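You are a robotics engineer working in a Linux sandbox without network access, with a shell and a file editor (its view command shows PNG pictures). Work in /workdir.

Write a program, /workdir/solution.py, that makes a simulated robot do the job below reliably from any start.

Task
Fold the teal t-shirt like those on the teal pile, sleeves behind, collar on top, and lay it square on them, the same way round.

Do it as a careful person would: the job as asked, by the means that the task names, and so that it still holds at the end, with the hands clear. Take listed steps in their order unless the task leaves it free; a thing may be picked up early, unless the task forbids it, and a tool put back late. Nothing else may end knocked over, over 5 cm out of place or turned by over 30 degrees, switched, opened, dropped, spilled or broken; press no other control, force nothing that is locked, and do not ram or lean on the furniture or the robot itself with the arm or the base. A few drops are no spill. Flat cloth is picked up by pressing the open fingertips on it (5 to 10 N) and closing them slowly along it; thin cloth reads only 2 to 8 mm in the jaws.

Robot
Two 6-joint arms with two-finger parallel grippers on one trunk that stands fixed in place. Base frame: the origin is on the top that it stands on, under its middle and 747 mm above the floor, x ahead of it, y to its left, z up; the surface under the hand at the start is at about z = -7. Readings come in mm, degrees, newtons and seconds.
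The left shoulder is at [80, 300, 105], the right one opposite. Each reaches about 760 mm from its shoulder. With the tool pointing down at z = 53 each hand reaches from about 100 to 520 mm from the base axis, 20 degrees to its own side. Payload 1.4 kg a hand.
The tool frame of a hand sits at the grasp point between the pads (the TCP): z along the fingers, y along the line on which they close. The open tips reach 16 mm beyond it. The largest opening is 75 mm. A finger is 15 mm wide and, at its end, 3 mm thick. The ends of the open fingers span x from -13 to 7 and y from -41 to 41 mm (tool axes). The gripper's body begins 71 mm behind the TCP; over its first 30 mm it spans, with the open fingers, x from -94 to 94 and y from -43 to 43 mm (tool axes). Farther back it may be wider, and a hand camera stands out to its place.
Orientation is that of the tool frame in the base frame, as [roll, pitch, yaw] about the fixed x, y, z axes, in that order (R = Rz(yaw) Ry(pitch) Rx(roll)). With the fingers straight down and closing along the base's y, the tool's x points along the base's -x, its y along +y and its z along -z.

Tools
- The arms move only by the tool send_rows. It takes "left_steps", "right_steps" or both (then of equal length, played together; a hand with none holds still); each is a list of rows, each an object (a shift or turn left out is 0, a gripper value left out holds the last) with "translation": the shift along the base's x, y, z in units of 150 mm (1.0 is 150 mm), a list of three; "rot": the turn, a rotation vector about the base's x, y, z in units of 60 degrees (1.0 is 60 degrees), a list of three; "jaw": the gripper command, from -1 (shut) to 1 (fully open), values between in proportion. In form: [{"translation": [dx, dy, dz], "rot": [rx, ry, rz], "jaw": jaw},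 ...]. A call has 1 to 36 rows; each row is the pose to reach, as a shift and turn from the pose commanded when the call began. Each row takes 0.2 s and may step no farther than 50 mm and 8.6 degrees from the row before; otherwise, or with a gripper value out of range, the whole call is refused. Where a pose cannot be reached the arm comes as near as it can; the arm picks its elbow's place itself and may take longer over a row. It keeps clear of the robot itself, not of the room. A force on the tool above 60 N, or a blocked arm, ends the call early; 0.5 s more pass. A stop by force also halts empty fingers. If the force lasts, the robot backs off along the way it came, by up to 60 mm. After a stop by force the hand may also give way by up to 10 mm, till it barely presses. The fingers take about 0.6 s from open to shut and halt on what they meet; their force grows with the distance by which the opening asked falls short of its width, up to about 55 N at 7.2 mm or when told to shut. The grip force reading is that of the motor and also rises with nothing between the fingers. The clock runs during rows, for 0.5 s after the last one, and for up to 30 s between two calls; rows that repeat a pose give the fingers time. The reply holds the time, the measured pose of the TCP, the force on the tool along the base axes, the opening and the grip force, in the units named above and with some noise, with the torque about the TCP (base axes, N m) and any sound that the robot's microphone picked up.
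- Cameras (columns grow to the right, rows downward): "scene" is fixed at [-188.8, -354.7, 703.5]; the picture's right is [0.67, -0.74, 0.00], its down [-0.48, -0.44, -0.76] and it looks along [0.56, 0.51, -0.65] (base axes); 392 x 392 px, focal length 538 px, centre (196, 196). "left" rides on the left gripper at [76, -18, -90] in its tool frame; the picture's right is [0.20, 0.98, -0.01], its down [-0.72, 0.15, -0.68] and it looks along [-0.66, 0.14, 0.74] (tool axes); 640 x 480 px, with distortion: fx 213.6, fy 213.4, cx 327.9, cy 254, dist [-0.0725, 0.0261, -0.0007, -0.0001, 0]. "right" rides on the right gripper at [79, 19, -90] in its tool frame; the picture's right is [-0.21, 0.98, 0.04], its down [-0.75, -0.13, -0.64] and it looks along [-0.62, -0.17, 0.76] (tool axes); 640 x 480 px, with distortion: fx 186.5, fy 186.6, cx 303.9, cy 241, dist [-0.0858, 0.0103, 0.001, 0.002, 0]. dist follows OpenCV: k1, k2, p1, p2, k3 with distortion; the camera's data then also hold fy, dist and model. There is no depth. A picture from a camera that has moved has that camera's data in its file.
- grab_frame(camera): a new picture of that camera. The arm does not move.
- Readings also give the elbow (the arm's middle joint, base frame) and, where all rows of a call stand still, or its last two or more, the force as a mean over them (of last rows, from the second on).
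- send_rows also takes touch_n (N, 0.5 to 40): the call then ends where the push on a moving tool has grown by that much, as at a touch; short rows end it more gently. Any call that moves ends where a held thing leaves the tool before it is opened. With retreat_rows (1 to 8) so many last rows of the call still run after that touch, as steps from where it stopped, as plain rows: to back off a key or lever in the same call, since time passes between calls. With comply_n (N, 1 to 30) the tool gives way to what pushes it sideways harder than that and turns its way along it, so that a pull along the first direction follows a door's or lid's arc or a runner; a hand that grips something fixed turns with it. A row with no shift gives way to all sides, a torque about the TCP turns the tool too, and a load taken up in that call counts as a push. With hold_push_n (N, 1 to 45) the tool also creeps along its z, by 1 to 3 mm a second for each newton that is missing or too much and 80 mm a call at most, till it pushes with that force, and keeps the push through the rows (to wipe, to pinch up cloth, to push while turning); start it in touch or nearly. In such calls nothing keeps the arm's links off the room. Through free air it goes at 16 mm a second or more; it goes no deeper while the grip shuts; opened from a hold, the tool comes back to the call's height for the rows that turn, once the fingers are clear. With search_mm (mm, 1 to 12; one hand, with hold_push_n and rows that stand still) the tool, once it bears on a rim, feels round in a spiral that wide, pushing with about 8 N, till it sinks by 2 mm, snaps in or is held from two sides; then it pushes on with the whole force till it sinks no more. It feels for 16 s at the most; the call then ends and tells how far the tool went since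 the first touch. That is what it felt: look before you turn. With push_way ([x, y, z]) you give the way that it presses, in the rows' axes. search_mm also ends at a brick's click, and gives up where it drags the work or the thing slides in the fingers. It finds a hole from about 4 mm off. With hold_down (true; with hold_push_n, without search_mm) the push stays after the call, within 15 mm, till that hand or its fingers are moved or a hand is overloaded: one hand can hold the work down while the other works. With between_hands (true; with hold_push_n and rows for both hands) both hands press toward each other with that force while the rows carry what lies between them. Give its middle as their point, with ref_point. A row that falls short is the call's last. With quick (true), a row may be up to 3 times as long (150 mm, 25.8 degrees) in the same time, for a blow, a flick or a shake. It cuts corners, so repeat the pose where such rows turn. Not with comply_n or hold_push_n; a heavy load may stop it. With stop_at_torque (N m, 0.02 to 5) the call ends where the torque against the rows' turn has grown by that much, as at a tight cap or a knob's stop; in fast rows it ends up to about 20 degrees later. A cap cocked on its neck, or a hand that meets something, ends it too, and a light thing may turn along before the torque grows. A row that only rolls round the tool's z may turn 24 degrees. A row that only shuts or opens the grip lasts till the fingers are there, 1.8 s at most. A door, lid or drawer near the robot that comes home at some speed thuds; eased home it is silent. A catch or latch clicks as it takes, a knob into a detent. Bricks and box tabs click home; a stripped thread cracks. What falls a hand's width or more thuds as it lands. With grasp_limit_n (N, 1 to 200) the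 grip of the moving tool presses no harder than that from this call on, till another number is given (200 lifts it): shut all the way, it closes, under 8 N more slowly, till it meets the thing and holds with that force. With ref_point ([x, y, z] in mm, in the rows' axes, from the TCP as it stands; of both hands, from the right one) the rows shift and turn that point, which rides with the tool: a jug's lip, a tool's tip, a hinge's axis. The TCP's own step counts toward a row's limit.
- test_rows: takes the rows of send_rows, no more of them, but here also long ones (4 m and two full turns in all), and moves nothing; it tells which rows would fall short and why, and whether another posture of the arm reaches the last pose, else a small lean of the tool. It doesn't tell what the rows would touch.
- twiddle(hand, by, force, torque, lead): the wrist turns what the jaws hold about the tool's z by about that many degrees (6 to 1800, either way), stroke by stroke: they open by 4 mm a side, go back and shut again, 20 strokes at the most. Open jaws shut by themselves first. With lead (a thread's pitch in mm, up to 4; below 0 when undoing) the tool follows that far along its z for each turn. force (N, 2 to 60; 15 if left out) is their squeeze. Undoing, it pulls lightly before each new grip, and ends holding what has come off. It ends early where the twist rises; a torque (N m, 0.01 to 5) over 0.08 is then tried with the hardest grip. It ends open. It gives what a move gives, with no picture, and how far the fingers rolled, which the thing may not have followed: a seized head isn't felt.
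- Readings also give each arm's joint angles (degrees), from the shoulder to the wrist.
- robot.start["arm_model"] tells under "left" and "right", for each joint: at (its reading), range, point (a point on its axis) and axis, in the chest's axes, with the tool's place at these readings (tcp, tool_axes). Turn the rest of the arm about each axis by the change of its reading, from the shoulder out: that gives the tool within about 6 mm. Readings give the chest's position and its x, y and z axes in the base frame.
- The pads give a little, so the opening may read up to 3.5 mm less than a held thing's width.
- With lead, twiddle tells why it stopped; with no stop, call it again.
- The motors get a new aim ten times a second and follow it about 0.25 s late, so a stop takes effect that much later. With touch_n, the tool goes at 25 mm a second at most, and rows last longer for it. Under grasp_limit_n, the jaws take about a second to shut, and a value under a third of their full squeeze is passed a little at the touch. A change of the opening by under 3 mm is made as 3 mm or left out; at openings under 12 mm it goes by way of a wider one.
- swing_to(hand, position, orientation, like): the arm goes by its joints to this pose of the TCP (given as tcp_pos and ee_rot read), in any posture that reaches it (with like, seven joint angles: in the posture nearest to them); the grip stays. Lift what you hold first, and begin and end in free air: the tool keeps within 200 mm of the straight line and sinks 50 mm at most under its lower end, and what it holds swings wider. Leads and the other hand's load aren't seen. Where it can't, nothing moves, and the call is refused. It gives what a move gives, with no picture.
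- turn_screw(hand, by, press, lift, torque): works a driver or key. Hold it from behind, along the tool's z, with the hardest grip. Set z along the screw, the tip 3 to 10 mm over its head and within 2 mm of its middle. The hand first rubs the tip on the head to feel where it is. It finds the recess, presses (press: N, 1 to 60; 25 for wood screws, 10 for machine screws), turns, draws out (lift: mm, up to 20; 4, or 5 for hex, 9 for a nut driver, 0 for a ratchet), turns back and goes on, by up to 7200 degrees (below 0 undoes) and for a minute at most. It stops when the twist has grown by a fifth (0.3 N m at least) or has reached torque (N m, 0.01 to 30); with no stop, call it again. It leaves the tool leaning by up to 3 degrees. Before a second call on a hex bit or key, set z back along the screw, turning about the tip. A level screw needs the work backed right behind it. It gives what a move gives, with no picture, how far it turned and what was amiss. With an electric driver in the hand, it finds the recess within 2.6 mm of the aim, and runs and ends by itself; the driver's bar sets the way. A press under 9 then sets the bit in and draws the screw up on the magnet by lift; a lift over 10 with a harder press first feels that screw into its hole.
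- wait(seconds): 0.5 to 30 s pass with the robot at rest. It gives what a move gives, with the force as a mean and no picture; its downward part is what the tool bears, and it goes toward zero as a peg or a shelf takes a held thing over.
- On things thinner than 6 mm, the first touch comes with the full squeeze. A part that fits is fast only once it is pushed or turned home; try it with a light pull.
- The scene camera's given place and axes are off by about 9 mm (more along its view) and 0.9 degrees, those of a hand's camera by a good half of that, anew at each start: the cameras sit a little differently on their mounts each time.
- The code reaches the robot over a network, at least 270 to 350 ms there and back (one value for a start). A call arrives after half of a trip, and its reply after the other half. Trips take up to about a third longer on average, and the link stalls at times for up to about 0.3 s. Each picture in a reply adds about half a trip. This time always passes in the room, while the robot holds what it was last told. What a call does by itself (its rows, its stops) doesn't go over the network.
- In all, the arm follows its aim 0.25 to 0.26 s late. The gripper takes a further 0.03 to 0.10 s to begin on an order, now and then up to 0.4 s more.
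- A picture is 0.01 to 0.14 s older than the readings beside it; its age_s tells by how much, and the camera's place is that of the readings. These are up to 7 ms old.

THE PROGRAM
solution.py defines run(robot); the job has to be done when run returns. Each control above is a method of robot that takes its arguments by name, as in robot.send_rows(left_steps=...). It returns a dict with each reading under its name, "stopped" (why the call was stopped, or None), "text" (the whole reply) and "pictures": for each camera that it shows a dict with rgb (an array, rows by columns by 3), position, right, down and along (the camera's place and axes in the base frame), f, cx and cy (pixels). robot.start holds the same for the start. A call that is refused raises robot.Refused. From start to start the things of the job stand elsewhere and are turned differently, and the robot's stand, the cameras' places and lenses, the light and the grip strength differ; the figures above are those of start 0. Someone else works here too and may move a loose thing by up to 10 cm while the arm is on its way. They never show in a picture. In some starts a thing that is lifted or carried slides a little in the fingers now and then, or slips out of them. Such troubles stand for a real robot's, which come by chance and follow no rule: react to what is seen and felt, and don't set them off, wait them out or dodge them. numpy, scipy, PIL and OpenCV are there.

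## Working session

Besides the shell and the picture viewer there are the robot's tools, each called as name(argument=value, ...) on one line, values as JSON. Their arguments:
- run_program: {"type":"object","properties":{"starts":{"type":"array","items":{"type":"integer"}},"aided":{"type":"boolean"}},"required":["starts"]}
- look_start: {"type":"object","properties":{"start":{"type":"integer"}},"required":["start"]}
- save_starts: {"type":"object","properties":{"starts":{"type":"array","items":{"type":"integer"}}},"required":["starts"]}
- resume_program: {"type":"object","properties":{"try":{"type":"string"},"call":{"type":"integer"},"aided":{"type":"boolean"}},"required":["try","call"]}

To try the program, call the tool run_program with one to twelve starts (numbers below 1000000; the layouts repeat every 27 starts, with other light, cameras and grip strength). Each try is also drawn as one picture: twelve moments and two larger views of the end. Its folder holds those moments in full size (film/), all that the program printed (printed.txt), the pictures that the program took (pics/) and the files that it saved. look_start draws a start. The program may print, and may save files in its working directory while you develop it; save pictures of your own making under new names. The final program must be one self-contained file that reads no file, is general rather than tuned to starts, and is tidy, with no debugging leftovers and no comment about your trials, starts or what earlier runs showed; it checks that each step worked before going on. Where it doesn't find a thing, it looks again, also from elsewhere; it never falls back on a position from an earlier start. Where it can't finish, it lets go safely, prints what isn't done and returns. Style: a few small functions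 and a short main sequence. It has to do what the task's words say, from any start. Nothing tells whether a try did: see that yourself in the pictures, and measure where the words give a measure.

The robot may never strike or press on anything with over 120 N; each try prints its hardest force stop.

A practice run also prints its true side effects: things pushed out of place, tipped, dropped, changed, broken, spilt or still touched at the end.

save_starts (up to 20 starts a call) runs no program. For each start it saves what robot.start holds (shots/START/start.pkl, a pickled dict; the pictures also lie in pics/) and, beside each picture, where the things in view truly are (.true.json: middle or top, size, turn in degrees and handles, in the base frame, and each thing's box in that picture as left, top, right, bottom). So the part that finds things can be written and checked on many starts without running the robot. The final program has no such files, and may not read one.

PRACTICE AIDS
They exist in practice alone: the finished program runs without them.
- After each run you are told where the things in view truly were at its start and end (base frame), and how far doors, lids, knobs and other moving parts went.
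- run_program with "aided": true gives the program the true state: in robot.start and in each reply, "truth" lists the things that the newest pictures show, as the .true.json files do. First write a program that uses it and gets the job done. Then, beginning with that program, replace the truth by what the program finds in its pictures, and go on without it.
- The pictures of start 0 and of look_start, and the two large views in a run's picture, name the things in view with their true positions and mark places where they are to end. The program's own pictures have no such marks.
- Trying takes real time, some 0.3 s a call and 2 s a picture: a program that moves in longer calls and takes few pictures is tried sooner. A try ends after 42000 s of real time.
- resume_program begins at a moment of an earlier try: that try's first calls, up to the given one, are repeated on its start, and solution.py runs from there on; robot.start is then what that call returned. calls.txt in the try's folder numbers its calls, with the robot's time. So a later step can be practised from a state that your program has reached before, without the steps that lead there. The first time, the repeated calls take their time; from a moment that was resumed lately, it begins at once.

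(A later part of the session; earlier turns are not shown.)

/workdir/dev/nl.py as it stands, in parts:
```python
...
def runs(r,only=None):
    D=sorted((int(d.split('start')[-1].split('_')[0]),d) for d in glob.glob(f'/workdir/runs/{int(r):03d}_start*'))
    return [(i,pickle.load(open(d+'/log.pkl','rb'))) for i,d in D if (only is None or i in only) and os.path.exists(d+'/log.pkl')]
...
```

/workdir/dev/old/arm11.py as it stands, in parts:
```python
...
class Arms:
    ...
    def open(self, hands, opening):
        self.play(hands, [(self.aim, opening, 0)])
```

```bash
cd /workdir/dev; cat a2.py; cat dbg.py key.py var.py guard.py mk.sh; cat nl.py v3.py v4.py v5.py
```

```text
# ---------------------------------------------------------------- seeing

CUT = np.array([(0, 0), (-3, 35), (-14, 54), (-2, 69), (32, 158), (88, 253), (102, 262), (189, 204), (173, 167),
                (435, 167)])                                # half a t-shirt: mm down from the neck, mm to the side
CUT = np.vstack([CUT, CUT[:0:-1] * [1, -1]])
STENCIL = cv2.fillPoly(np.zeros((1600, 1800), np.uint8), [(2 * CUT + [450, 800]).astype(np.int32)], 1)
BEYOND = (ndimage.distance_transform_edt(1 - STENCIL) - ndimage.distance_transform_edt(STENCIL)) / 2
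ARM_DOUBT = np.tile([0.5, 0.6, 0.8, 3, 2, 3, 12, 8, 5, 4, 4, 4, 0.6, 0.6, 0.6], 2)
CELL = 8
FLOOR = np.stack(np.meshgrid(np.arange(-100, 1000, CELL), np.arange(-900, 900, CELL), [0], indexing='ij'), -1)[:, :, 0]
OVERVIEWS = [[HOME, [10, -20, 85, 80, 88, -10], [-40, -20, 85, 80, 90, 0]],
             [[40, -20, 85, 80, 90, 0], [0, 15, 60, 75, 90, 0], [-80, -20, 85, 80, 90, 0]]]
View = namedtuple('View', 'hand Q picture mount axes colours pallor rays')


class Piece(namedtuple('Piece', 'x y z angle size length width height')):
    """A shirt on the table: its neck, its way to the hem, its scale, and the box that it is folded into."""

    def at(self, down, side, up=0):
        return np.array(self[:3]) + down * heading(self.angle) + side * heading(self.angle + 90) + up * UP

    def own(self, points):
        return (points - self[:3]) @ heading(self.angle), (points - self[:3]) @ heading(self.angle + 90)

    def middle(self):
        return self.at(self.length / 2, 0)

    def moved(self, middle, angle):
        x, y, _ = middle - self.length / 2 * heading(angle)
        return self._replace(x=x, y=y, angle=angle)

    def beyond(self, points):
        """How far points lie outside the outline."""
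        down, side = self.own(points)
        cut = ndimage.map_coordinates(BEYOND, [2 * side / self.size + 800, 2 * down / self.size + 450],
                                      order=1, mode='nearest')
        hem = 2 * self.length + 0.4 * self.height - 435 * self.size
        flap = np.maximum(hem - down, abs(side) - 167 * self.size)
        return np.max([np.minimum(cut, flap), down - self.length, abs(side) - self.width / 2], 0)

    def missed(self, eyes, rays):
        """How far lines of sight pass outside the piece."""
        return np.min([self.beyond(landing(eyes, rays, self.z + part * self.height)) for part in (0.1, 0.5, 0.9)], 0)


def landing(eyes, rays, z):
    return eyes + rays * ((z - eyes[:, 2]) / np.minimum(rays[:, 2], -1e-3))[:, None]


def outlines(mask):
    found, _ = cv2.findContours(mask.astype(np.uint8), cv2.RETR_EXTERNAL, cv2.CHAIN_APPROX_NONE)
    return [outline[:, 0] for outline in found if len(outline) > 60]


def colours_of(rgb):
    """1 where a picture shows teal cloth, -1 where it shows something else that is light, 0 where it is dark."""
    r, g, b = cv2.split(cv2.GaussianBlur(rgb.astype(np.float32), (0, 0), 0.8))
    teal = (np.minimum(g, 1.2 * b) - r > 0.2 * (g + r + 12)) & (b < 1.6 * g)
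    return cv2.fillPoly(-(r > 95).astype(np.float32), outlines(teal), 1)


def sample(image, pixels):
    return ndimage.map_coordinates(image, [pixels[..., 1], pixels[..., 0]], np.float32, order=1)


def rim_pixels(rgb, colours):
    """Where teal borders on something light, to a fraction of a pixel."""
    teal = colours > 0
    pixels = np.vstack([outline[::6] for outline in outlines(teal)] + [np.zeros((1, 2))])
    slopes = np.gradient(cv2.GaussianBlur(teal.astype(np.float32), (0, 0), 2))
    out = -unit(np.stack([sample(slope, pixels) for slope in slopes[::-1]], 1) + 1e-9)
    red = sample(rgb[..., 0], pixels[:, None] + out[:, None] * np.linspace(-4, 4, 17)[:, None])
    inner, outer = red[:, :2].mean(1, keepdims=True), red[:, -2:].mean(1, keepdims=True)
    shift = np.clip((outer - red) / np.maximum(outer - inner, 1), 0, 1).sum(1, keepdims=True) / 2 - 4.25
    light = outer[:, 0] > 0.85 * sample(rgb[..., 1], pixels - 4 * out)
    return (pixels + shift * out)[light & (pixels > 4).all(1) & (pixels < np.array(teal.shape[::-1]) - 5).all(1)]


def lens(picture):
    f = picture['f']
    matrix = [[f, 0, picture['cx'] - 0.5], [0, picture.get('fy', f), picture['cy'] - 0.5], [0, 0, 1]]
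    return np.array(matrix, float), np.array(picture.get('dist', np.zeros(5)), float)


def view_of(hand, Q, picture):
    """A picture with its camera's place and axes and its rays along the teal rims, all in the tool's frame."""
    tcp, tool, _ = Model().chain(hand, Q)
    left, _, right = np.linalg.svd(np.array([picture['right'], picture['down'], picture['along']]).T)
    axes, colours = tool.T @ left @ right, colours_of(picture['rgb'])
    pixels = np.vstack([[0, 0], rim_pixels(picture['rgb'], colours)])
    flat = cv2.undistortPointsIter(pixels[:, None], *lens(picture), None, None, (3, 60, 1e-6))[1:, 0]
    rays = np.c_[flat, np.ones(len(flat))] @ axes.T
    pallor = (colours != 0) * (picture['rgb'][..., 0] + 1.0) / (picture['rgb'][..., 1] + 1.0)
    return View(hand, Q, picture, tool.T @ (picture['position'] - tcp), axes, colours, pallor, rays)


def cameras(model, views):
    """For each view, the camera's true place and the turn from the tool's frame, as given, to the base's."""
    places, turns = np.zeros((len(views), 3)), np.zeros((len(views), 3, 3))
    for hand, error in model.errors.items():
        mine = [view.hand == hand for view in views]
        tcp, tool, _ = model.chain(hand, np.array([view.Q for view in views]))
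        places[mine] = (tcp + np.einsum('nij,nj->ni', tool, [view.mount + error[9:12] for view in views]))[mine]
        turns[mine] = tool[mine] @ turned(error[12:])
    return places, turns


def sight_lines(model, views):
    places, turns = cameras(model, views)
    return (np.repeat(places, [len(view.rays) for view in views], 0),
            np.vstack([view.rays @ turn.T for view, turn in zip(views, turns)]))


def seen_at(model, views, images, points):
    """What the views' images show at these points, the steepest view counting most; 0 is no vote."""
    values, weights = [], []
    for view, image, place, turn in zip(views, images, *cameras(model, views)):
        rays = unit(points - place).reshape(-1, 3)
        ahead = rays @ turn @ view.axes
        values.append(sample(image, cv2.projectPoints(ahead, np.zeros(3), np.zeros(3), *lens(view.picture))[0][:, 0]))
        weights.append((ahead[:, 2] > 0.45) * (values[-1] != 0) * abs(rays[:, 2]) ** 3)
    return (np.sum(np.multiply(values, weights), 0) / (np.sum(weights, 0) + 0.03)).reshape(points.shape[:2]).astype(np.float32)


def top_view(model, views, z):
    return seen_at(model, views, [view.colours for view in views], FLOOR + z * UP)


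def chest(model, views, piece, margin=0):
    """A top view of the print on a piece's chest, 4 mm a cell."""
    points = piece.at(*np.mgrid[30 - margin:191 + margin:4, -72 - margin:73 + margin:4][..., None], 0.85 * piece.height)
    return cv2.GaussianBlur(seen_at(model, views, [view.pallor for view in views], points), (0, 0), 1.5)


def match(model, views, piece, pattern, turns):
    """The piece where its chest shows the pattern best, within a hand's length and these turns, and how well."""
    options = []
    for turn in turns:
        guess = piece.moved(piece.middle(), wrapped(piece.angle + turn))
        _, best, _, (side, down) = cv2.minMaxLoc(cv2.matchTemplate(chest(model, views, guess, 120), pattern, cv2.TM_CCOEFF_NORMED))
        options.append((best, guess.moved(guess.at(guess.length / 2 + 4 * down - 120, 4 * side - 120), guess.angle)))

    def nudged(by):
        return Piece(*(max(options)[1] + by @ np.eye(8)[[0, 1, 3, 7]]))

    def unlike(by):
        return (by[3] / 150) ** 2 - cv2.matchTemplate(chest(model, views, nudged(by)), pattern, cv2.TM_CCOEFF_NORMED)[0, 0]

    result = minimize(unlike, np.zeros(4), method='Nelder-Mead', options={'initial_simplex': 4 * np.eye(5, 4), 'xatol': 0.1})
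    return nudged(result.x), -result.fun


def search(colours, piece):
    """The piece where it covers most teal and least else in a top view, and how much of it is teal there."""
    cells = FLOOR[:91, :91] - FLOOR[45, 45]
    options = []
    for angle in range(-180, 180, 5):
        shape = (piece.moved(np.zeros(3), angle).beyond(cells) < 0).astype(np.float32)
        cover = cv2.filter2D(colours, -1, shape / shape.sum(), borderType=cv2.BORDER_CONSTANT)
        options.append((piece.moved(FLOOR.reshape(-1, 3)[cover.argmax()], angle), cover.max()))
    return max(options, key=lambda option: option[1])


def rims_of(model, views, piece, others=(), within=60):
    """The views with only those rays that can belong to the piece."""
    kept = []
    for view in views:
        eyes, rays = sight_lines(model, [view])
        off = piece.missed(eyes, rays)
        near = (abs(off) < within) & (unit(rays)[:, 2] < -0.5)
        kept.append(view._replace(rays=view.rays[np.all([near] + [off < o.missed(eyes, rays) for o in others], 0)]))
    return kept


def blur(eyes, rays):
    """About how many millimetres of the table half a pixel covers."""
    return np.maximum(eyes[:, 2] / np.minimum(unit(rays)[:, 2], -1e-3) ** 2 / 500, 0.6)


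def fit(model, views, piece, doubt, arm_doubt=()):
    """Fits the piece to the rims, and the arms' errors too if these are in doubt. Gives model, piece and cost."""
    free, known = np.flatnonzero(doubt), sight_lines(model, views)
    weights = 1 / blur(*known)

    def unpack(x):
        guess = Model((x[len(free):] * arm_doubt).reshape(2, -1)) if len(arm_doubt) else model
        return guess, Piece(*(piece + x[:len(free)] @ np.diag(doubt)[free]))

    def residuals(x, noise):
        guess, shape = unpack(x)
        off = shape.missed(*(known if guess is model else sight_lines(guess, views))) * weights - 1
        return np.r_[0.25 * noise * np.sign(off) * np.sqrt(np.log1p((off / noise) ** 2)), x]

    x = np.zeros(len(free) + len(arm_doubt))
    for noise in (20, 6, 2):
        result = least_squares(residuals, x, args=(noise,), max_nfev=15)
        x = result.x
    return *unpack(x), result.cost


def look(arms, postures):
    """Both hands' views from each of the postures."""
    views = []
    arms.jaws = dict.fromkeys(HANDS, 75)
    for Q in postures:
        arms.travel(Q)
        arms.settle(2)
        views += [view_of(hand, arms.angles(), arms.robot.grab_frame(camera=hand)['pictures'][hand]) for hand in HANDS]
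    return views


def viewpoints(model, targets, slants):
    """Postures in which the hands point at their targets from well above, with these rolls and leans."""
    for roll, lean in slants:
        goals = {hand: Goal(target, heading(bearing(target - foot(hand)) + SIDE[hand] * (90 + roll), lean), 0, 240)
                 for hand, target in targets.items()}
        yield model.posture(goals, first_guess(goals, [roll, roll]), 60)[0]


def spot_things(model, views, z):
    """Roughly where the open shirt and the pile lie, or None if one of them isn't seen."""
    shirt, seen = search(top_view(model, views, z), Piece(0, 0, z, 0, 1, 435, 600, 2))
    rest = np.where(shirt.beyond(FLOOR) < 15, -1, top_view(model, views, z + 25))
    pile, also_seen = search(rest, Piece(0, 0, z, 0, 1, 212, 184, 36))
    return (shirt, pile) if min(seen, also_seen) > 0.4 else None


def survey(arms):
    """Finds the open shirt and the pile, and from the shirt's outline the errors of the arms' readings."""
    views = []
    for postures in OVERVIEWS:
        views += look(arms, np.tile(postures, 2))
        if things := spot_things(Model(), views, 0):
            break
    else:
        raise Trouble('the open t-shirt and the pile were not found')
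    shirt, pile = things
    ends = sorted([pile.middle(), shirt.middle()], key=lambda place: -place[1])
    views += look(arms, viewpoints(Model(), dict(zip(HANDS, ends)), [(90, 0), (0, 25), (0, -25), (-90, 0)]))
    sides = {hand: shirt.at(shirt.length / 2, SIDE[hand] * 150) for hand in HANDS}
    views += look(arms, viewpoints(Model(), sides, [(-90, 0), (0, 30), (90, 0)]))
    for within in (70, 20):
        arms.model, shirt, _ = fit(arms.model, rims_of(arms.model, views, shirt, [pile], within),
                                   shirt._replace(z=0, size=1, length=500), Piece(50, 50, 10, 10, 0.01, 0, 0, 0), ARM_DOUBT)
    shirt = shirt._replace(length=435 * shirt.size)
    pile = (spot_things(arms.model, views, shirt.z) or things)[1]._replace(z=shirt.z, size=shirt.size)
    pattern = chest(arms.model, views, shirt)
    return shirt, match(arms.model, views, pile, pattern, range(0, 360, 10))[0], pattern


def find_again(arms, piece, pattern):
    """Looks at a piece that lies about where it is thought to; gives it as it does lie, and how sure that is."""
    hands = [hand for hand in HANDS if SIDE[hand] * piece.middle()[1] > -230]
    targets = {hand: piece.middle() + [0, 70 * SIDE[hand] * (len(hands) - 1), 0] for hand in hands}
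    views = look(arms, viewpoints(arms.model, targets, [(-80, 0), (0, 0), (80, 0)]))
    return match(arms.model, views, piece, pattern, range(-50, 51, 10))


import time, pickle
np.set_printoptions(precision=1,suppress=True,linewidth=200)
T0=time.time(); LOG=[]; SEEN=[]; TRUTH={}; ERR=[None]
def I(a): return '('+','.join(f'{x:.0f}' for x in np.ravel(a))+')'
def log(*a):
    with open('log.txt','a') as f: print(*a,file=f)
def keep(tag,**k):
    LOG.append(dict(tag=tag,views=SEEN[:],truth=list(TRUTH.values()),errors=ERR[0],**k)); SEEN.clear(); TRUTH.clear(); pickle.dump(LOG,open('log.pkl','wb'))
def note(s,tag,pics=0):
    r=s.reading; m=s.model
    log(tag,round(time.time()-T0),r['clock'],*[f"| {h[0]} {I(m.tip(h,s.aim))} err {I(m.tip(h,s.angles())-m.tip(h,s.aim))} Fz {r[h+'_contact_force'][2]} gap {r[h+'_finger_gap']}" for h in HANDS])
    if pics:
        for c in ('left','right','scene'): s.robot.grab_frame(camera=c)
        keep(tag)
def tell(tag,**k):
    log(tag,round(time.time()-T0),*[f'{n} {I(v)}' for n,v in k.items()]); keep(tag,**{n:tuple(np.ravel(v)) for n,v in k.items()})
class Spy:
    def __init__(s,r): s.r=r; s.start=s.last=r.start; s.Refused=r.Refused
    def grab_frame(s,camera):
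        r=s.r.grab_frame(camera=camera); SEEN.append((camera,np.hstack([np.delete(s.last[h+'_joint angles'],2) for h in HANDS]),r['pictures'][camera]))
        for t in r.get('truth',[]): TRUTH[t['name'],'folded' in t['name'] and t['centre'][2]>14]=t
        return r
    def send_rows(s,**k):
        s.last=r=s.r.send_rows(**k)
        if r['stopped'] or 'reach' in r['text'] or 'sound' in r['text']: log('!!STOP',r['clock'],r['stopped'],*[l for l in r['text'].split('\n') if 'reach' in l or 'sound' in l])
        return r
_survey=survey
def survey(arms):
    out=_survey(arms); ERR[0]=np.array(list(arms.model.errors.values())); return out
def layout(robot):
    K={(320, -64): 0, (385, 326): 0, (379, 332): 0, (304, -23): 1, (396, 403): 1, (391, 409): 1, (339, -9): 2, (429, 329): 2, (423, 336): 2, (359, 56): 3, (427, 486): 3, (419, 488): 3, (314, -7): 4, (325, 417): 4, (319, 423): 4, (296, 12): 5, (593, 205): 5, (593, 213): 5, (316, 39): 6, (374, 467): 6, (367, 472): 6, (301, -50): 7, (405, 359): 7, (398, 363): 7, (317, 21): 8, (435, 399): 8, (429, 405): 8, (392, -12): 9, (366, 433): 9, (357, 432): 9, (323, -27): 10, (398, 432): 10, (394, 439): 10, (323, -125): 11, (425, 239): 11, (418, 244): 11, (345, -71): 12, (404, 330): 12, (397, 334): 12, (301, -10): 13, (401, 341): 13, (395, 347): 13, (357, 45): 14, (394, 459): 14, (386, 462): 14, (299, -16): 15, (400, 391): 15, (392, 394): 15, (482, -331): 16, (261, 41): 16, (253, 39): 16, (301, -37): 17, (469, 267): 17, (463, 273): 17, (360, 69): 18, (472, 353): 18, (466, 358): 18, (327, -19): 19, (372, 412): 19, (375, 420): 19, (291, 18): 20, (344, 430): 20, (338, 435): 20, (289, -34): 21, (386, 398): 21, (378, 401): 21, (317, 49): 22, (332, 425): 22, (326, 431): 22, (324, -53): 23, (459, 393): 23, (454, 400): 23, (320, -9): 24, (413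, 352): 24, (406, 356): 24, (303, 36): 25, (374, 369): 25, (366, 373): 25, (284, -21): 26, (416, 434): 26, (408, 431): 26}
    return min((np.linalg.norm(np.subtract(c,t['centre'][:2])),i) for c,i in K.items() for t in robot.start['truth'])[1]
PILES={0: (379.0, 332.0, 33.0, -4.6), 1: (391.0, 409.0, 39.0, -11.1), 2: (423.0, 336.0, 33.0, -6.1), 3: (419.0, 488.0, 39.0, 25.5), 4: (319.0, 423.0, 36.0, -4.6), 5: (593.0, 213.0, 38.0, -50.6), 6: (367.0, 472.0, 33.0, 5.3), 7: (398.0, 363.0, 40.0, 13.7), 8: (429.0, 405.0, 34.0, 2.8), 9: (357.0, 432.0, 36.0, 48.3), 10: (394.0, 439.0, 37.0, -14.3), 11: (418.0, 244.0, 39.0, 8.3), 12: (397.0, 334.0, 35.0, 12.8), 13: (395.0, 347.0, 38.0, -2.2), 14: (386.0, 462.0, 33.0, 23.0), 15: (392.0, 394.0, 34.0, 16.2), 16: (253.0, 39.0, 34.0, 55.7), 17: (463.0, 273.0, 38.0, -2.7), 18: (466.0, 358.0, 36.0, 2.4), 19: (375.0, 420.0, 38.0, -70.3), 20: (338.0, 435.0, 38.0, 4.6), 21: (378.0, 401.0, 34.0, 20.1), 22: (326.0, 431.0, 33.0, -3.1), 23: (454.0, 400.0, 34.0, -11.4), 24: (406.0, 356.0, 31.0, 9.0), 25: (366.0, 373.0, 35.0, 14.6), 26: (408.0, 431.0, 37.0, 64.5)}
VARIANTS={0:dict(side=-1,over=5),1:dict(side=-1,over=18,pin=12),4:dict(side=-1,over=30,pin=32),23:dict(side=-1,over=18,F2=10,gap2=54),19:dict(over=30,pat=9),
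3:dict(over=5,pin=12,pat=9),7:dict(over=18,pin=32),8:dict(over=30),12:dict(over=18,F2=10),13:dict(over=5,gap2=54,patgap=0),11:dict(over=18,patgap=0,pin=14,gap2=42),26:dict(over=30,gap2=42,F2=10)}
_run=run
def run(robot):
    import traceback
    try:
        if 'truth' in robot.start: k=layout(robot); V.update(VARIANTS.get(k,{})); log('variant',k,VARIANTS.get(k))
        _run(Spy(robot))
    except Exception: log('!!CRASH',traceback.format_exc()); keep('crash'); print('crash')
#!/bin/bash
cd /workdir/dev; cat a1.py a2.py a3.py dbg.py key.py var.py guard.py > ../solution.py
"""tools for the new log format"""
import sys,glob,pickle,os
exec(open('/workdir/dev/a1.py').read()+open('/workdir/dev/a2.py').read()+open('/workdir/dev/a3.py').read()+open('/workdir/dev/key.py').read())
np.set_printoptions(precision=1,suppress=True,linewidth=200)
I=lambda a:'('+','.join(f'{x:.0f}' for x in np.ravel(a))+')'
def runs(r,only=None):
    D=sorted((int(d.split('start')[-1].split('_')[0]),d) for d in glob.glob(f'/workdir/runs/{int(r):03d}_start*'))
    return [(i,pickle.load(open(d+'/log.pkl','rb'))) for i,d in D if (only is None or i in only) and os.path.exists(d+'/log.pkl')]
def entry(L,tag,k=0): return ([e for e in L if e['tag']==tag]+[None]*9)[k]
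def vw(e): return [view_of(*v) for v in e['views'] if v[0]!='scene']
def ortho(model,view,piece,up,u=(-60,280),v=(-150,150),s=1.0):
    U,Vv=np.meshgrid(np.arange(u[1],u[0],-s),np.arange(v[1],v[0],-s),indexing='ij')
    P=piece.at(U[...,None],Vv[...,None],up); (place,),(turn,)=cameras(model,[view])
    p=(P-place).reshape(-1,3)@turn@view.axes; px=cv2.projectPoints(p,np.zeros(3),np.zeros(3),*lens(view.picture))[0].reshape(*U.shape,2).astype(np.float32)
    px[(unit(p)[:,2]<.35).reshape(U.shape)]=-9
    return cv2.remap(view.picture['rgb'],px[...,0],px[...,1],cv2.INTER_LINEAR)
def mark(im,piece,pts,col,u=(-60,280),v=(-150,150),s=1.0,line=True):
    a,b=piece.own(np.array(pts,float)); q=np.c_[(v[1]-b)/s,(u[1]-a)/s].round().astype(np.int32)
    if line: cv2.polylines(im,[q],True,col,1)
    else: [cv2.circle(im,tuple(map(int,x)),3,col,-1) for x in q]
    return im
def label(im,t): im=np.ascontiguousarray(im); cv2.putText(im,str(t),(3,14),0,.5,(0,0,0),3); cv2.putText(im,str(t),(3,14),0,.5,(255,255,0),1); return im
def grid(ims,c,f='/workdir/dev/m.png'):
    ims=ims+[np.zeros_like(ims[0])]*(-len(ims)%c); cv2.imwrite(f,np.vstack([np.hstack(ims[k:k+c]) for k in range(0,len(ims),c)])[...,::-1])
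def tpiles(e): return sorted([t for t in e['truth'] if 'folded' in t['name']],key=lambda t:-t['centre'][2])
def tshirt(e): return ([t for t in e['truth'] if t['name']=='teal t-shirt']+[None])[0]
def heights(M,W,P,box=dict(u=(-60,280),v=(-150,150),s=2.0),Z=np.arange(0,100,2.5)):
    C=[];O=[]; G=lambda a,s:cv2.GaussianBlur(a,(0,0),s)
    for z in Z:
        ims=np.array([ortho(M,v,P,z,**box) for v in W]).astype(np.float32); g=np.log(ims[...,1]+ims[...,2]+20); ok=(ims[...,1]>1.25*ims[...,0]+5)|(ims[...,0]>95)
        ok=np.array([G(o.astype(np.float32),2)>.9 for o in ok]); d=np.array([G(x,.6)-G(x,3) for x in g]); d=np.array([x/np.sqrt(G(x*x,3)+1e-5) for x in d])*ok
        n=ok.sum(0); C.append(G(((d.sum(0)**2-(d*d).sum(0))/np.maximum(n*(n-1),2)).astype(np.float32),3.5)); O.append((ims*ok[...,None]).sum(0)/np.maximum(n,1)[...,None])
    C=np.array(C); S=np.zeros_like(C); k=np.arange(len(Z)); pen=np.minimum(.25*abs(k[:,None]-k),3).astype(np.float32)
    for ax in (1,2):
        for sg in (1,-1):
            A=np.moveaxis(C,ax,0)[::sg]; T=np.moveaxis(S,ax,0)[::sg]; acc=np.zeros_like(A[0])
            for j in range(len(A)): acc=A[j]+(acc[None]-pen[:,:,None]).max(1); acc-=acc.max(0); T[j]+=acc
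    K=S.argmax(0); return Z[K],np.take_along_axis(np.array(O),K[None,...,None],0)[0].astype(np.uint8)
def hcol(h): return cv2.applyColorMap(np.clip((h-30)/60*255,0,255).astype(np.uint8),cv2.COLORMAP_JET)[...,::-1]
"""v3.py RUN tag key up cols [starts]: best ortho view of a fitted piece per start"""
exec(open('/workdir/dev/nl.py').read())
R,tag,key,up,cols=sys.argv[1:6]; only=[int(x) for x in sys.argv[6:]] or None; ims=[]
for i,L in runs(R,only):
  for e in [e for e in L if e['tag']==tag]:
    M=Model(e['errors']); P=Piece(*e[key]); W=vw(e); box=dict(u=(-70,290),v=(-290,290),s=1.5) if key=='half' else dict(u=(-60,280),v=(-150,150),s=1.0) if key!='shirt' else dict(u=(-70,500),v=(-300,300),s=2)
    O=[ortho(M,v,P,float(up),**box) for v in W]; pl,_=cameras(M,W)
    sc=[(colours_of(o)!=0).mean()+.5*unit(p-P.middle())[2] for o,p in zip(O,pl)]; im=O[int(np.argmax(sc))]
    mark(im,P,outline_of(P),(255,0,0),**box); t=tshirt(e)
    if t: mark(im,P,t['own_corners'][:2],(255,0,255),**box,line=False); mark(im,P,[t['neck']]+t['own_corners'][2:],(255,255,0),**box,line=False)
    if key!='half' and tpiles(e): mark(im,P,tpiles(e)[0]['corners'],(0,0,255),**box)
    ims.append(label(im,i))
grid(ims,int(cols))
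"""v4.py RUN cols cams tags starts: raw pictures, cropped round the teal shirt"""
exec(open('/workdir/dev/nl.py').read())
R,cols,cams,tags=sys.argv[1:5]; ims=[]; S=int(os.environ.get('S',300))
def aimed(p,c,half):
    A=np.array([p['right'],p['down'],p['along']]); w=np.array(c)-p['position']; d=np.linalg.norm(w); w/=d; r=unit(np.cross(w,UP)); dn=np.cross(w,r)
    g=np.linspace(-half,half,S); P=(d*w+g[None,:,None]*r+g[:,None,None]*dn).reshape(-1,3)@A.T
    px=cv2.projectPoints(P,np.zeros(3),np.zeros(3),*lens(p))[0].reshape(S,S,2).astype(np.float32); px[(unit(P)[:,2]<.35).reshape(S,S)]=-9
    return cv2.remap(p['rgb'],px[...,0],px[...,1],cv2.INTER_CUBIC)
for i,L in runs(R,[int(x) for x in sys.argv[5:]] or None):
    for e in L:
        if e['tag'] in tags.split(',') and tshirt(e):
            for c,Q,p in e['views']:
                if c in cams.split(','): ims.append(label(aimed(p,tshirt(e)['centre'],float(os.environ.get('H',200))),f"{i} {e['tag']} {c[0]}"))
grid(ims,int(cols))
"""v5.py RUN tags cols starts: true ortho + height map (blue 30, green 60, red 90)"""
exec(open('/workdir/dev/nl.py').read())
ims=[]
for i,L in runs(sys.argv[1],[int(x) for x in sys.argv[4:]] or None):
    for e in L:
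        if e['tag'] in sys.argv[2].split(','):
            P=Piece(*e.get('stack',e.get('near')))
            if e['tag']!='back': P=Piece(*entry(L,'near')['near'])
            h,im=heights(Model(e['errors']),vw(e),P); t=colours_of(im)>0; c=hcol(h)*t[...,None]; x=h[45:135,38:112]
            both=cv2.resize(np.hstack([mark(np.ascontiguousarray(a),P,[P.at(-5,-92),P.at(208,-92),P.at(208,92),P.at(-5,92)],(255,255,255),s=2) for a in (im,c.astype(np.uint8))]),None,fx=1.4,fy=1.4)
            ims.append(label(both,f"{i} {e['tag']}  {np.median(x):.0f}+-{x.std():.1f} top {tshirt(e)['top_z']-P.z if tshirt(e) else 0:.0f}"))
grid(ims,int(sys.argv[3]))
```

```bash
cd /workdir; for s in 11 13; do echo == $s; tail -25 runs/020_start$s/log.txt | cut -c1-330; done; ls runs/020_start0
```

```text
== 11
!!STOP 193.9 None right hand out of reach, approached as far as the arm can: row 3 (row 3: joint 6 at its end (1 is at the shoulder); short by 28.0 mm and 3.0 degrees)
!!STOP 195.5 None right hand out of reach, approached as far as the arm can: row 3 (row 3: joint 6 at its end (1 is at the shoulder); short by 31.0 mm and 3.0 degrees)
!!STOP 196.9 None right hand out of reach, approached as far as the arm can: row 3 (row 3: joint 6 at its end (1 is at the shoulder); short by 32.0 mm and 3.0 degrees)
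!!STOP 198.2 None right hand out of reach, approached as far as the arm can: row 2 (row 2: joint 6 at its end (1 is at the shoulder); short by 12.0 mm and 2.0 degrees)
!!STOP 199.5 None right hand out of reach, approached as far as the arm can: row 2 (row 2: joint 6 at its end (1 is at the shoulder); short by 7.0 mm and 2.0 degrees)
!!STOP 200.9 None right hand out of reach, approached as far as the arm can: row 2 (row 2: joint 6 at its end (1 is at the shoulder); short by 17.0 mm and 3.0 degrees)
!!STOP 202.1 None right hand out of reach, approached as far as the arm can: row 2 (row 2: joint 6 at its end (1 is at the shoulder); short by 19.0 mm and 3.0 degrees)
!!STOP 204.1 stopped in row 3 (right hand): the arm was blocked; the commanded pose is now the measured one
!!CRASH Traceback (most recent call last):
  File "solution.py", line 805, in run
    _run(Spy(robot))
    ~~~~^^^^^^^^^^^^
  File "solution.py", line 753, in run
    lay_on_pile(arms, half, near, side)
    ~~~~~~~~~~~^^^^^^^^^^^^^^^^^^^^^^^^
  File "solution.py", line 665, in lay_on_pile
    arms.settle()
    ~~~~~~~~~~~^^
  File "solution.py", line 264, in settle
    self.go(rest)
    ~~~~~~~^^^^^^
  File "solution.py", line 256, in go
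    raise Trouble('a move was stopped: ' + self.reading['stopped'])
<run_path>.Trouble: a move was stopped: stopped in row 3 (right hand): the arm was blocked; the commanded pose is now the measured one

== 13
patted 3735 218.0 | l (497,232,107) err (-6,1,-7) Fz -0.2 gap 0.0 | r (420,98,107) err (-0,3,-17) Fz 6.6 gap 0.0
pressed 3800 222.9 | l (435,268,41) err (-4,6,-11) Fz 3.1 gap 0.0 | r (358,134,40) err (2,-4,-4) Fz 11.2 gap 0.0
patted 3904 224.6 | l (435,268,107) err (-10,2,-8) Fz -1.9 gap 0.0 | r (358,134,107) err (2,3,-17) Fz 7.3 gap 0.0
pressed 3968 229.5 | l (379,300,41) err (-4,10,-12) Fz 2.3 gap 0.0 | r (302,166,40) err (-3,-1,-8) Fz 10.3 gap 0.0
patted 4061 231.2 | l (379,300,107) err (-3,8,-4) Fz -2.9 gap 0.0 | r (302,166,107) err (1,3,-17) Fz 7.7 gap 0.0
!!STOP 241.5 stopped in row 36 (right hand): the arm was blocked (hand on the other arm); the commanded pose is now the measured one
!!CRASH Traceback (most recent call last):
  File "solution.py", line 805, in run
    _run(Spy(robot))
    ~~~~^^^^^^^^^^^^
  File "solution.py", line 757, in run
    stack, sure = find_again(arms, stack, pattern)
                  ~~~~~~~~~~^^^^^^^^^^^^^^^^^^^^^^
  File "solution.py", line 522, in find_again
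    views = look(arms, viewpoints(arms.model, targets, [(-80, 0), (0, 0), (80, 0)]))
  File "solution.py", line 474, in look
    arms.settle(2)
    ~~~~~~~~~~~^^^
  File "solution.py", line 264, in settle
    self.go(rest)
    ~~~~~~~^^^^^^
  File "solution.py", line 256, in go
    raise Trouble('a move was stopped: ' + self.reading['stopped'])
<run_path>.Trouble: a move was stopped: stopped in row 36 (right hand): the arm was blocked (hand on the other arm); the commanded pose is now the measured one

calls.txt
film
film.png
log.pkl
log.txt
pics
printed.txt
solution.py
```

```bash
cd /workdir; for s in 0 1 3 4 7 8 11 12 13 19 23 26; do echo == $s; grep -E "^(variant|plan|half|near|end|back)" runs/020_start$s/log.txt | cut -c1-220; grep -E "^(shut|hang|laid)" runs/020_start$s/log.txt | awk '{printf "%s %s/%s; ", $1,$12,$22}'; echo; grep -c STOP runs/020_start$s/log.txt; done
```

```text
== 0
variant 0 {'side': -1, 'over': 5}
plan 254 shirt (115,-74,-7,1,1,439,600,2) pile (279,334,-7,-4,1,212,184,35) near (294,264,-7,-44,1,212,184,35) half (299,-10,-7,-56,1,218,600,12) side (-1)
half 1046 half (302,-12,-7,-57,1,218,600,7) sure (99)
near 1173 near (298,265,-7,-48,1,212,184,35) sure (96)
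end 3229 stack (309,279,-7,-48,1,218,184,60) sure (98)
back 3503 stack (274,301,-7,8,1,218,184,62)
shut 3.3/; shut 6.3/; hang 4.8/; laid 4.5/; laid 4.5/; 
0
== 1
variant 1 {'side': -1, 'over': 18, 'pin': 12}
plan 253 shirt (100,-38,-0,4,1,439,600,2) pile (289,425,-0,-10,1,212,184,36) near (319,264,-0,-44,1,212,184,36) half (251,-180,-0,0,1,218,600,12) side (-1)
half 901 half (256,-184,-0,1,1,218,600,7) sure (99)
near 978 near (335,275,-0,-51,1,212,184,36) sure (95)
end 4646 stack (328,321,-0,-57,1,218,184,63) sure (90)
back 4931 stack (252,416,-0,-7,1,218,184,59)
shut 3.5/; shut 4.6/; shut 3.8/; shut 6.8/; hang 3.5/; laid 3.5/; laid 3.5/; 
3
== 3
variant 3 {'over': 5, 'pin': 12, 'pat': 9}
plan 163 shirt (162,18,-3,11,1,439,600,2) pile (334,448,-3,25,1,212,184,36) near (384,90,-3,70,1,212,184,36) half (244,-171,-3,28,1,218,600,12) side (1)
half 1130 half (243,-173,-3,29,1,218,600,7) sure (99)
near 1226 near (394,82,-3,74,1,212,184,36) sure (97)
end 4151 stack (401,80,-3,74,1,218,184,59) sure (79)
back 4636 stack (357,437,-3,-1,1,218,184,55)
shut 3.4/; shut 5.1/; shut 6.1/; hang 4.4/; laid 4.4/; laid 4.4/; 
0
== 4
variant 4 {'side': -1, 'over': 30, 'pin': 32}
plan 265 shirt (112,-33,-5,6,1,440,600,2) pile (222,428,-5,-4,1,212,184,36) near (319,264,-5,-44,1,212,184,36) half (211,-160,-5,0,1,218,600,12) side (-1)
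half 1052 half (225,-170,-5,1,1,218,600,15) sure (94)
near 1132 near (323,262,-5,-46,1,212,184,36) sure (95)
end 4857 stack (329,256,-5,-46,1,218,184,53) sure (78)
back 5057 stack (247,331,-5,18,1,218,184,64)
shut 3.9/; shut 5.0/; shut 5.0/; shut 4.3/; hang 3.6/; laid 3.4/; laid 3.4/; 
5
== 7
variant 7 {'over': 18, 'pin': 32}
plan 172 shirt (92,-40,-0,-3,1,441,600,2) pile (299,335,-0,15,1,212,184,37) near (384,90,-0,70,1,212,184,37) half (264,-191,-0,28,1,218,600,12) side (1)
half 1011 half (269,-198,-0,31,1,218,600,12) sure (98)
near 1087 near (381,88,-0,68,1,212,184,37) sure (98)
end 3776 stack (392,87,-0,68,1,218,184,60) sure (96)
back 4140 stack (308,332,-0,4,1,218,184,63)
shut 3.9/; shut 6.0/; hang 4.4/; laid 4.3/; laid 4.3/; 
0
== 8
variant 8 {'over': 30}
plan 152 shirt (109,-12,-4,10,1,438,600,2) pile (321,396,-4,4,1,212,184,37) near (384,90,-4,70,1,212,184,37) half (284,-191,-4,28,1,218,600,12) side (1)
half 1060 half (294,-200,-4,29,1,218,600,5) sure (99)
near 1136 near (383,87,-4,71,1,212,184,37) sure (98)
end 4104 stack (399,86,-4,74,1,218,184,58) sure (93)
back 4577 stack (343,408,-4,-11,1,218,184,54)
shut 3.9/; shut 4.7/; shut 4.3/; shut 5.1/; hang 4.3/; laid 3.9/; laid 3.9/; 
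1
== 11
variant 11 {'over': 18, 'patgap': 0, 'pin': 14, 'gap2': 42}
plan 175 shirt (119,-131,-1,3,1,439,600,2) pile (318,231,-1,10,1,212,184,35) near (384,90,-1,70,1,212,184,35) half (299,-173,-1,42,1,218,600,12) side (1)
half 937 half (301,-171,-1,43,1,218,600,13) sure (98)
near 1091 near (368,92,-1,62,1,212,184,35) sure (98)
shut 4.0/; shut 6.4/; shut 6.4/; hang 4.4/; 
10
== 12
variant 12 {'over': 18, 'F2': 10}
plan 140 shirt (137,-77,-2,3,1,433,600,2) pile (294,307,-2,14,1,212,184,38) near (384,90,-2,70,1,212,184,38) half (299,-173,-2,42,1,218,600,12) side (1)
half 891 half (305,-175,-2,44,1,218,600,7) sure (97)
near 956 near (362,104,-2,60,1,212,184,38) sure (97)
end 4427 stack (396,75,-2,70,1,218,184,56) sure (73)
back 4724 stack (301,301,-2,4,1,218,184,55)
shut 3.2/; shut 6.8/; hang 6.1/; laid 5.9/; laid 5.9/; 
0
== 13
variant 13 {'over': 5, 'gap2': 54, 'patgap': 0}
plan 177 shirt (97,-19,0,4,1,435,600,2) pile (290,350,0,-1,1,212,184,37) near (359,90,0,70,1,212,184,37) half (284,-191,0,28,1,218,600,12) side (1)
half 974 half (290,-199,0,28,1,218,600,4) sure (98)
near 1041 near (337,98,0,60,1,212,184,37) sure (98)
shut 3.8/; shut 5.0/; shut 6.5/; hang 4.8/; laid 4.8/; laid 4.8/; 
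1
== 19
variant 19 {'over': 30, 'pat': 9}
plan 172 shirt (122,-21,-1,-0,1,438,600,2) pile (336,517,-1,-69,1,212,184,36) near (383,289,-1,-69,1,212,184,36) half (299,-27,-1,-42,1,218,600,12) side (-1)
half 845 half (304,-27,-1,-42,1,218,600,8) sure (99)
near 952 near (372,284,-1,-64,1,212,184,36) sure (96)
end 3658 stack (381,296,-1,-63,1,218,184,57) sure (98)
back 4052 stack (358,504,-1,-68,1,218,184,54)
shut 3.5/; shut 6.2/; hang 4.7/; laid 4.3/; laid 4.3/; 
0
== 23
variant 23 {'side': -1, 'over': 18, 'F2': 10, 'gap2': 54}
plan 284 shirt (117,-55,-3,0,1,439,600,2) pile (354,421,-3,-11,1,212,184,36) near (294,264,-3,-44,1,212,184,36) half (299,-10,-3,-56,1,218,600,12) side (-1)
half 1362 half (290,-33,-3,-58,1,218,600,12) sure (90)
near 1431 near (292,260,-3,-44,1,212,184,36) sure (94)
end 4473 stack (305,262,-3,-44,1,218,184,72) sure (74)
back 4812 stack (362,413,-3,-3,1,218,184,68)
shut 3.7/; shut 3.0/; shut 3.0/; shut 3.7/; hang 3.3/; laid 3.3/; laid 3.3/; 
0
== 26
variant 26 {'over': 30, 'gap2': 42, 'F2': 10}
plan 183 shirt (81,-21,-4,1,1,441,600,2) pile (376,343,-4,65,1,212,184,36) near (384,90,-4,70,1,212,184,36) half (264,-191,-4,28,1,218,600,12) side (1)
half 1129 half (268,-196,-4,29,1,218,600,8) sure (99)
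near 1208 near (385,85,-4,73,1,212,184,36) sure (98)
end 3783 stack (401,84,-4,74,1,218,184,59) sure (96)
back 4186 stack (390,349,-4,59,1,218,184,56)
shut 3.5/; shut 6.5/; hang 5.0/; laid 4.8/; laid 4.8/; 
0
```

```bash
cd /workdir/dev; OMP_NUM_THREADS=1 python v3.py 20 end stack 48 5
```

```text
(no output)
```

View /workdir/dev/m.png

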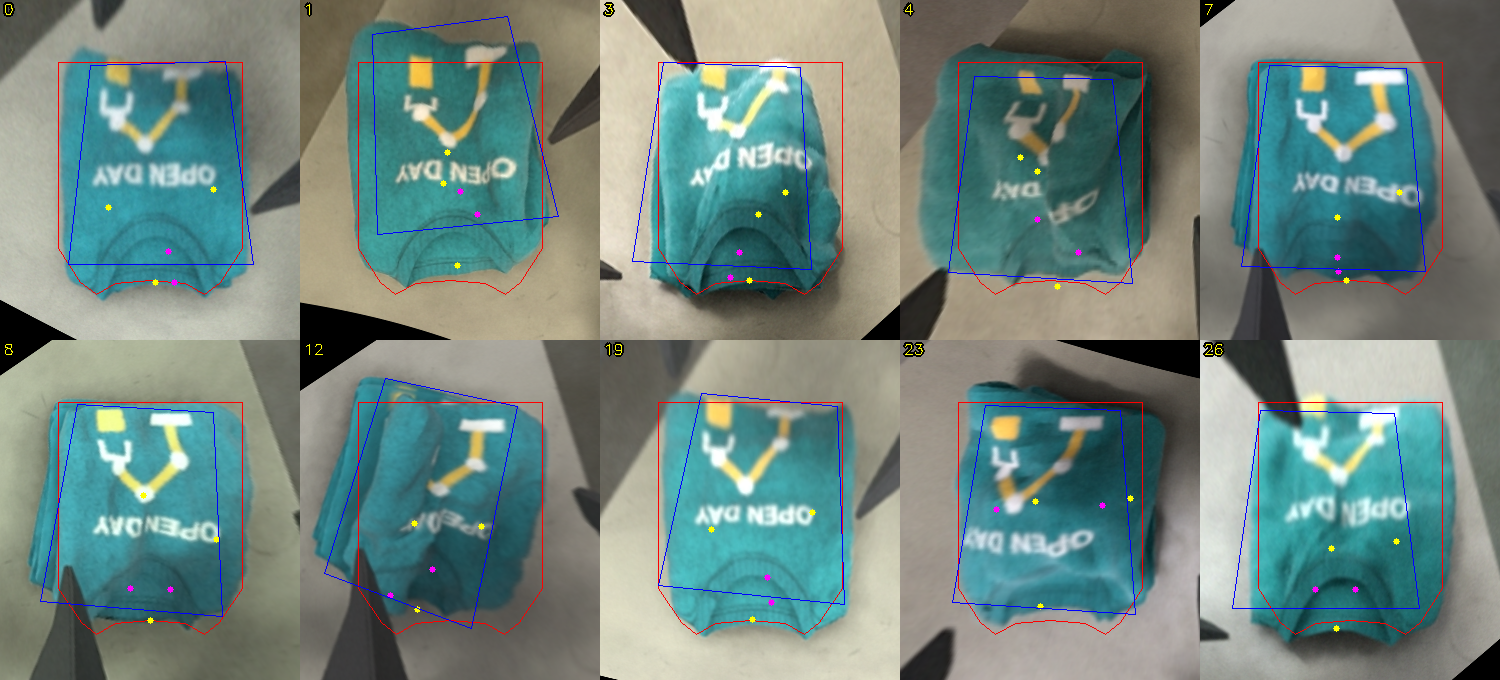

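```bash
cd /workdir/dev; S=230 H=170 OMP_NUM_THREADS=1 python v4.py 20 8 scene hang,over,laid,loose,patted 0 19 7 12 8; python - <<'E'
exec(open('/workdir/dev/nl.py').read())
for i,L in runs(20,[0]): print([e['tag'] for e in L])
E
```

```text
['plan', 'up', 'half', 'near', 'hang', 'over', 'over', 'laid', 'laid', 'loose', 'patted', 'patted', 'patted', 'end', 'back']
```

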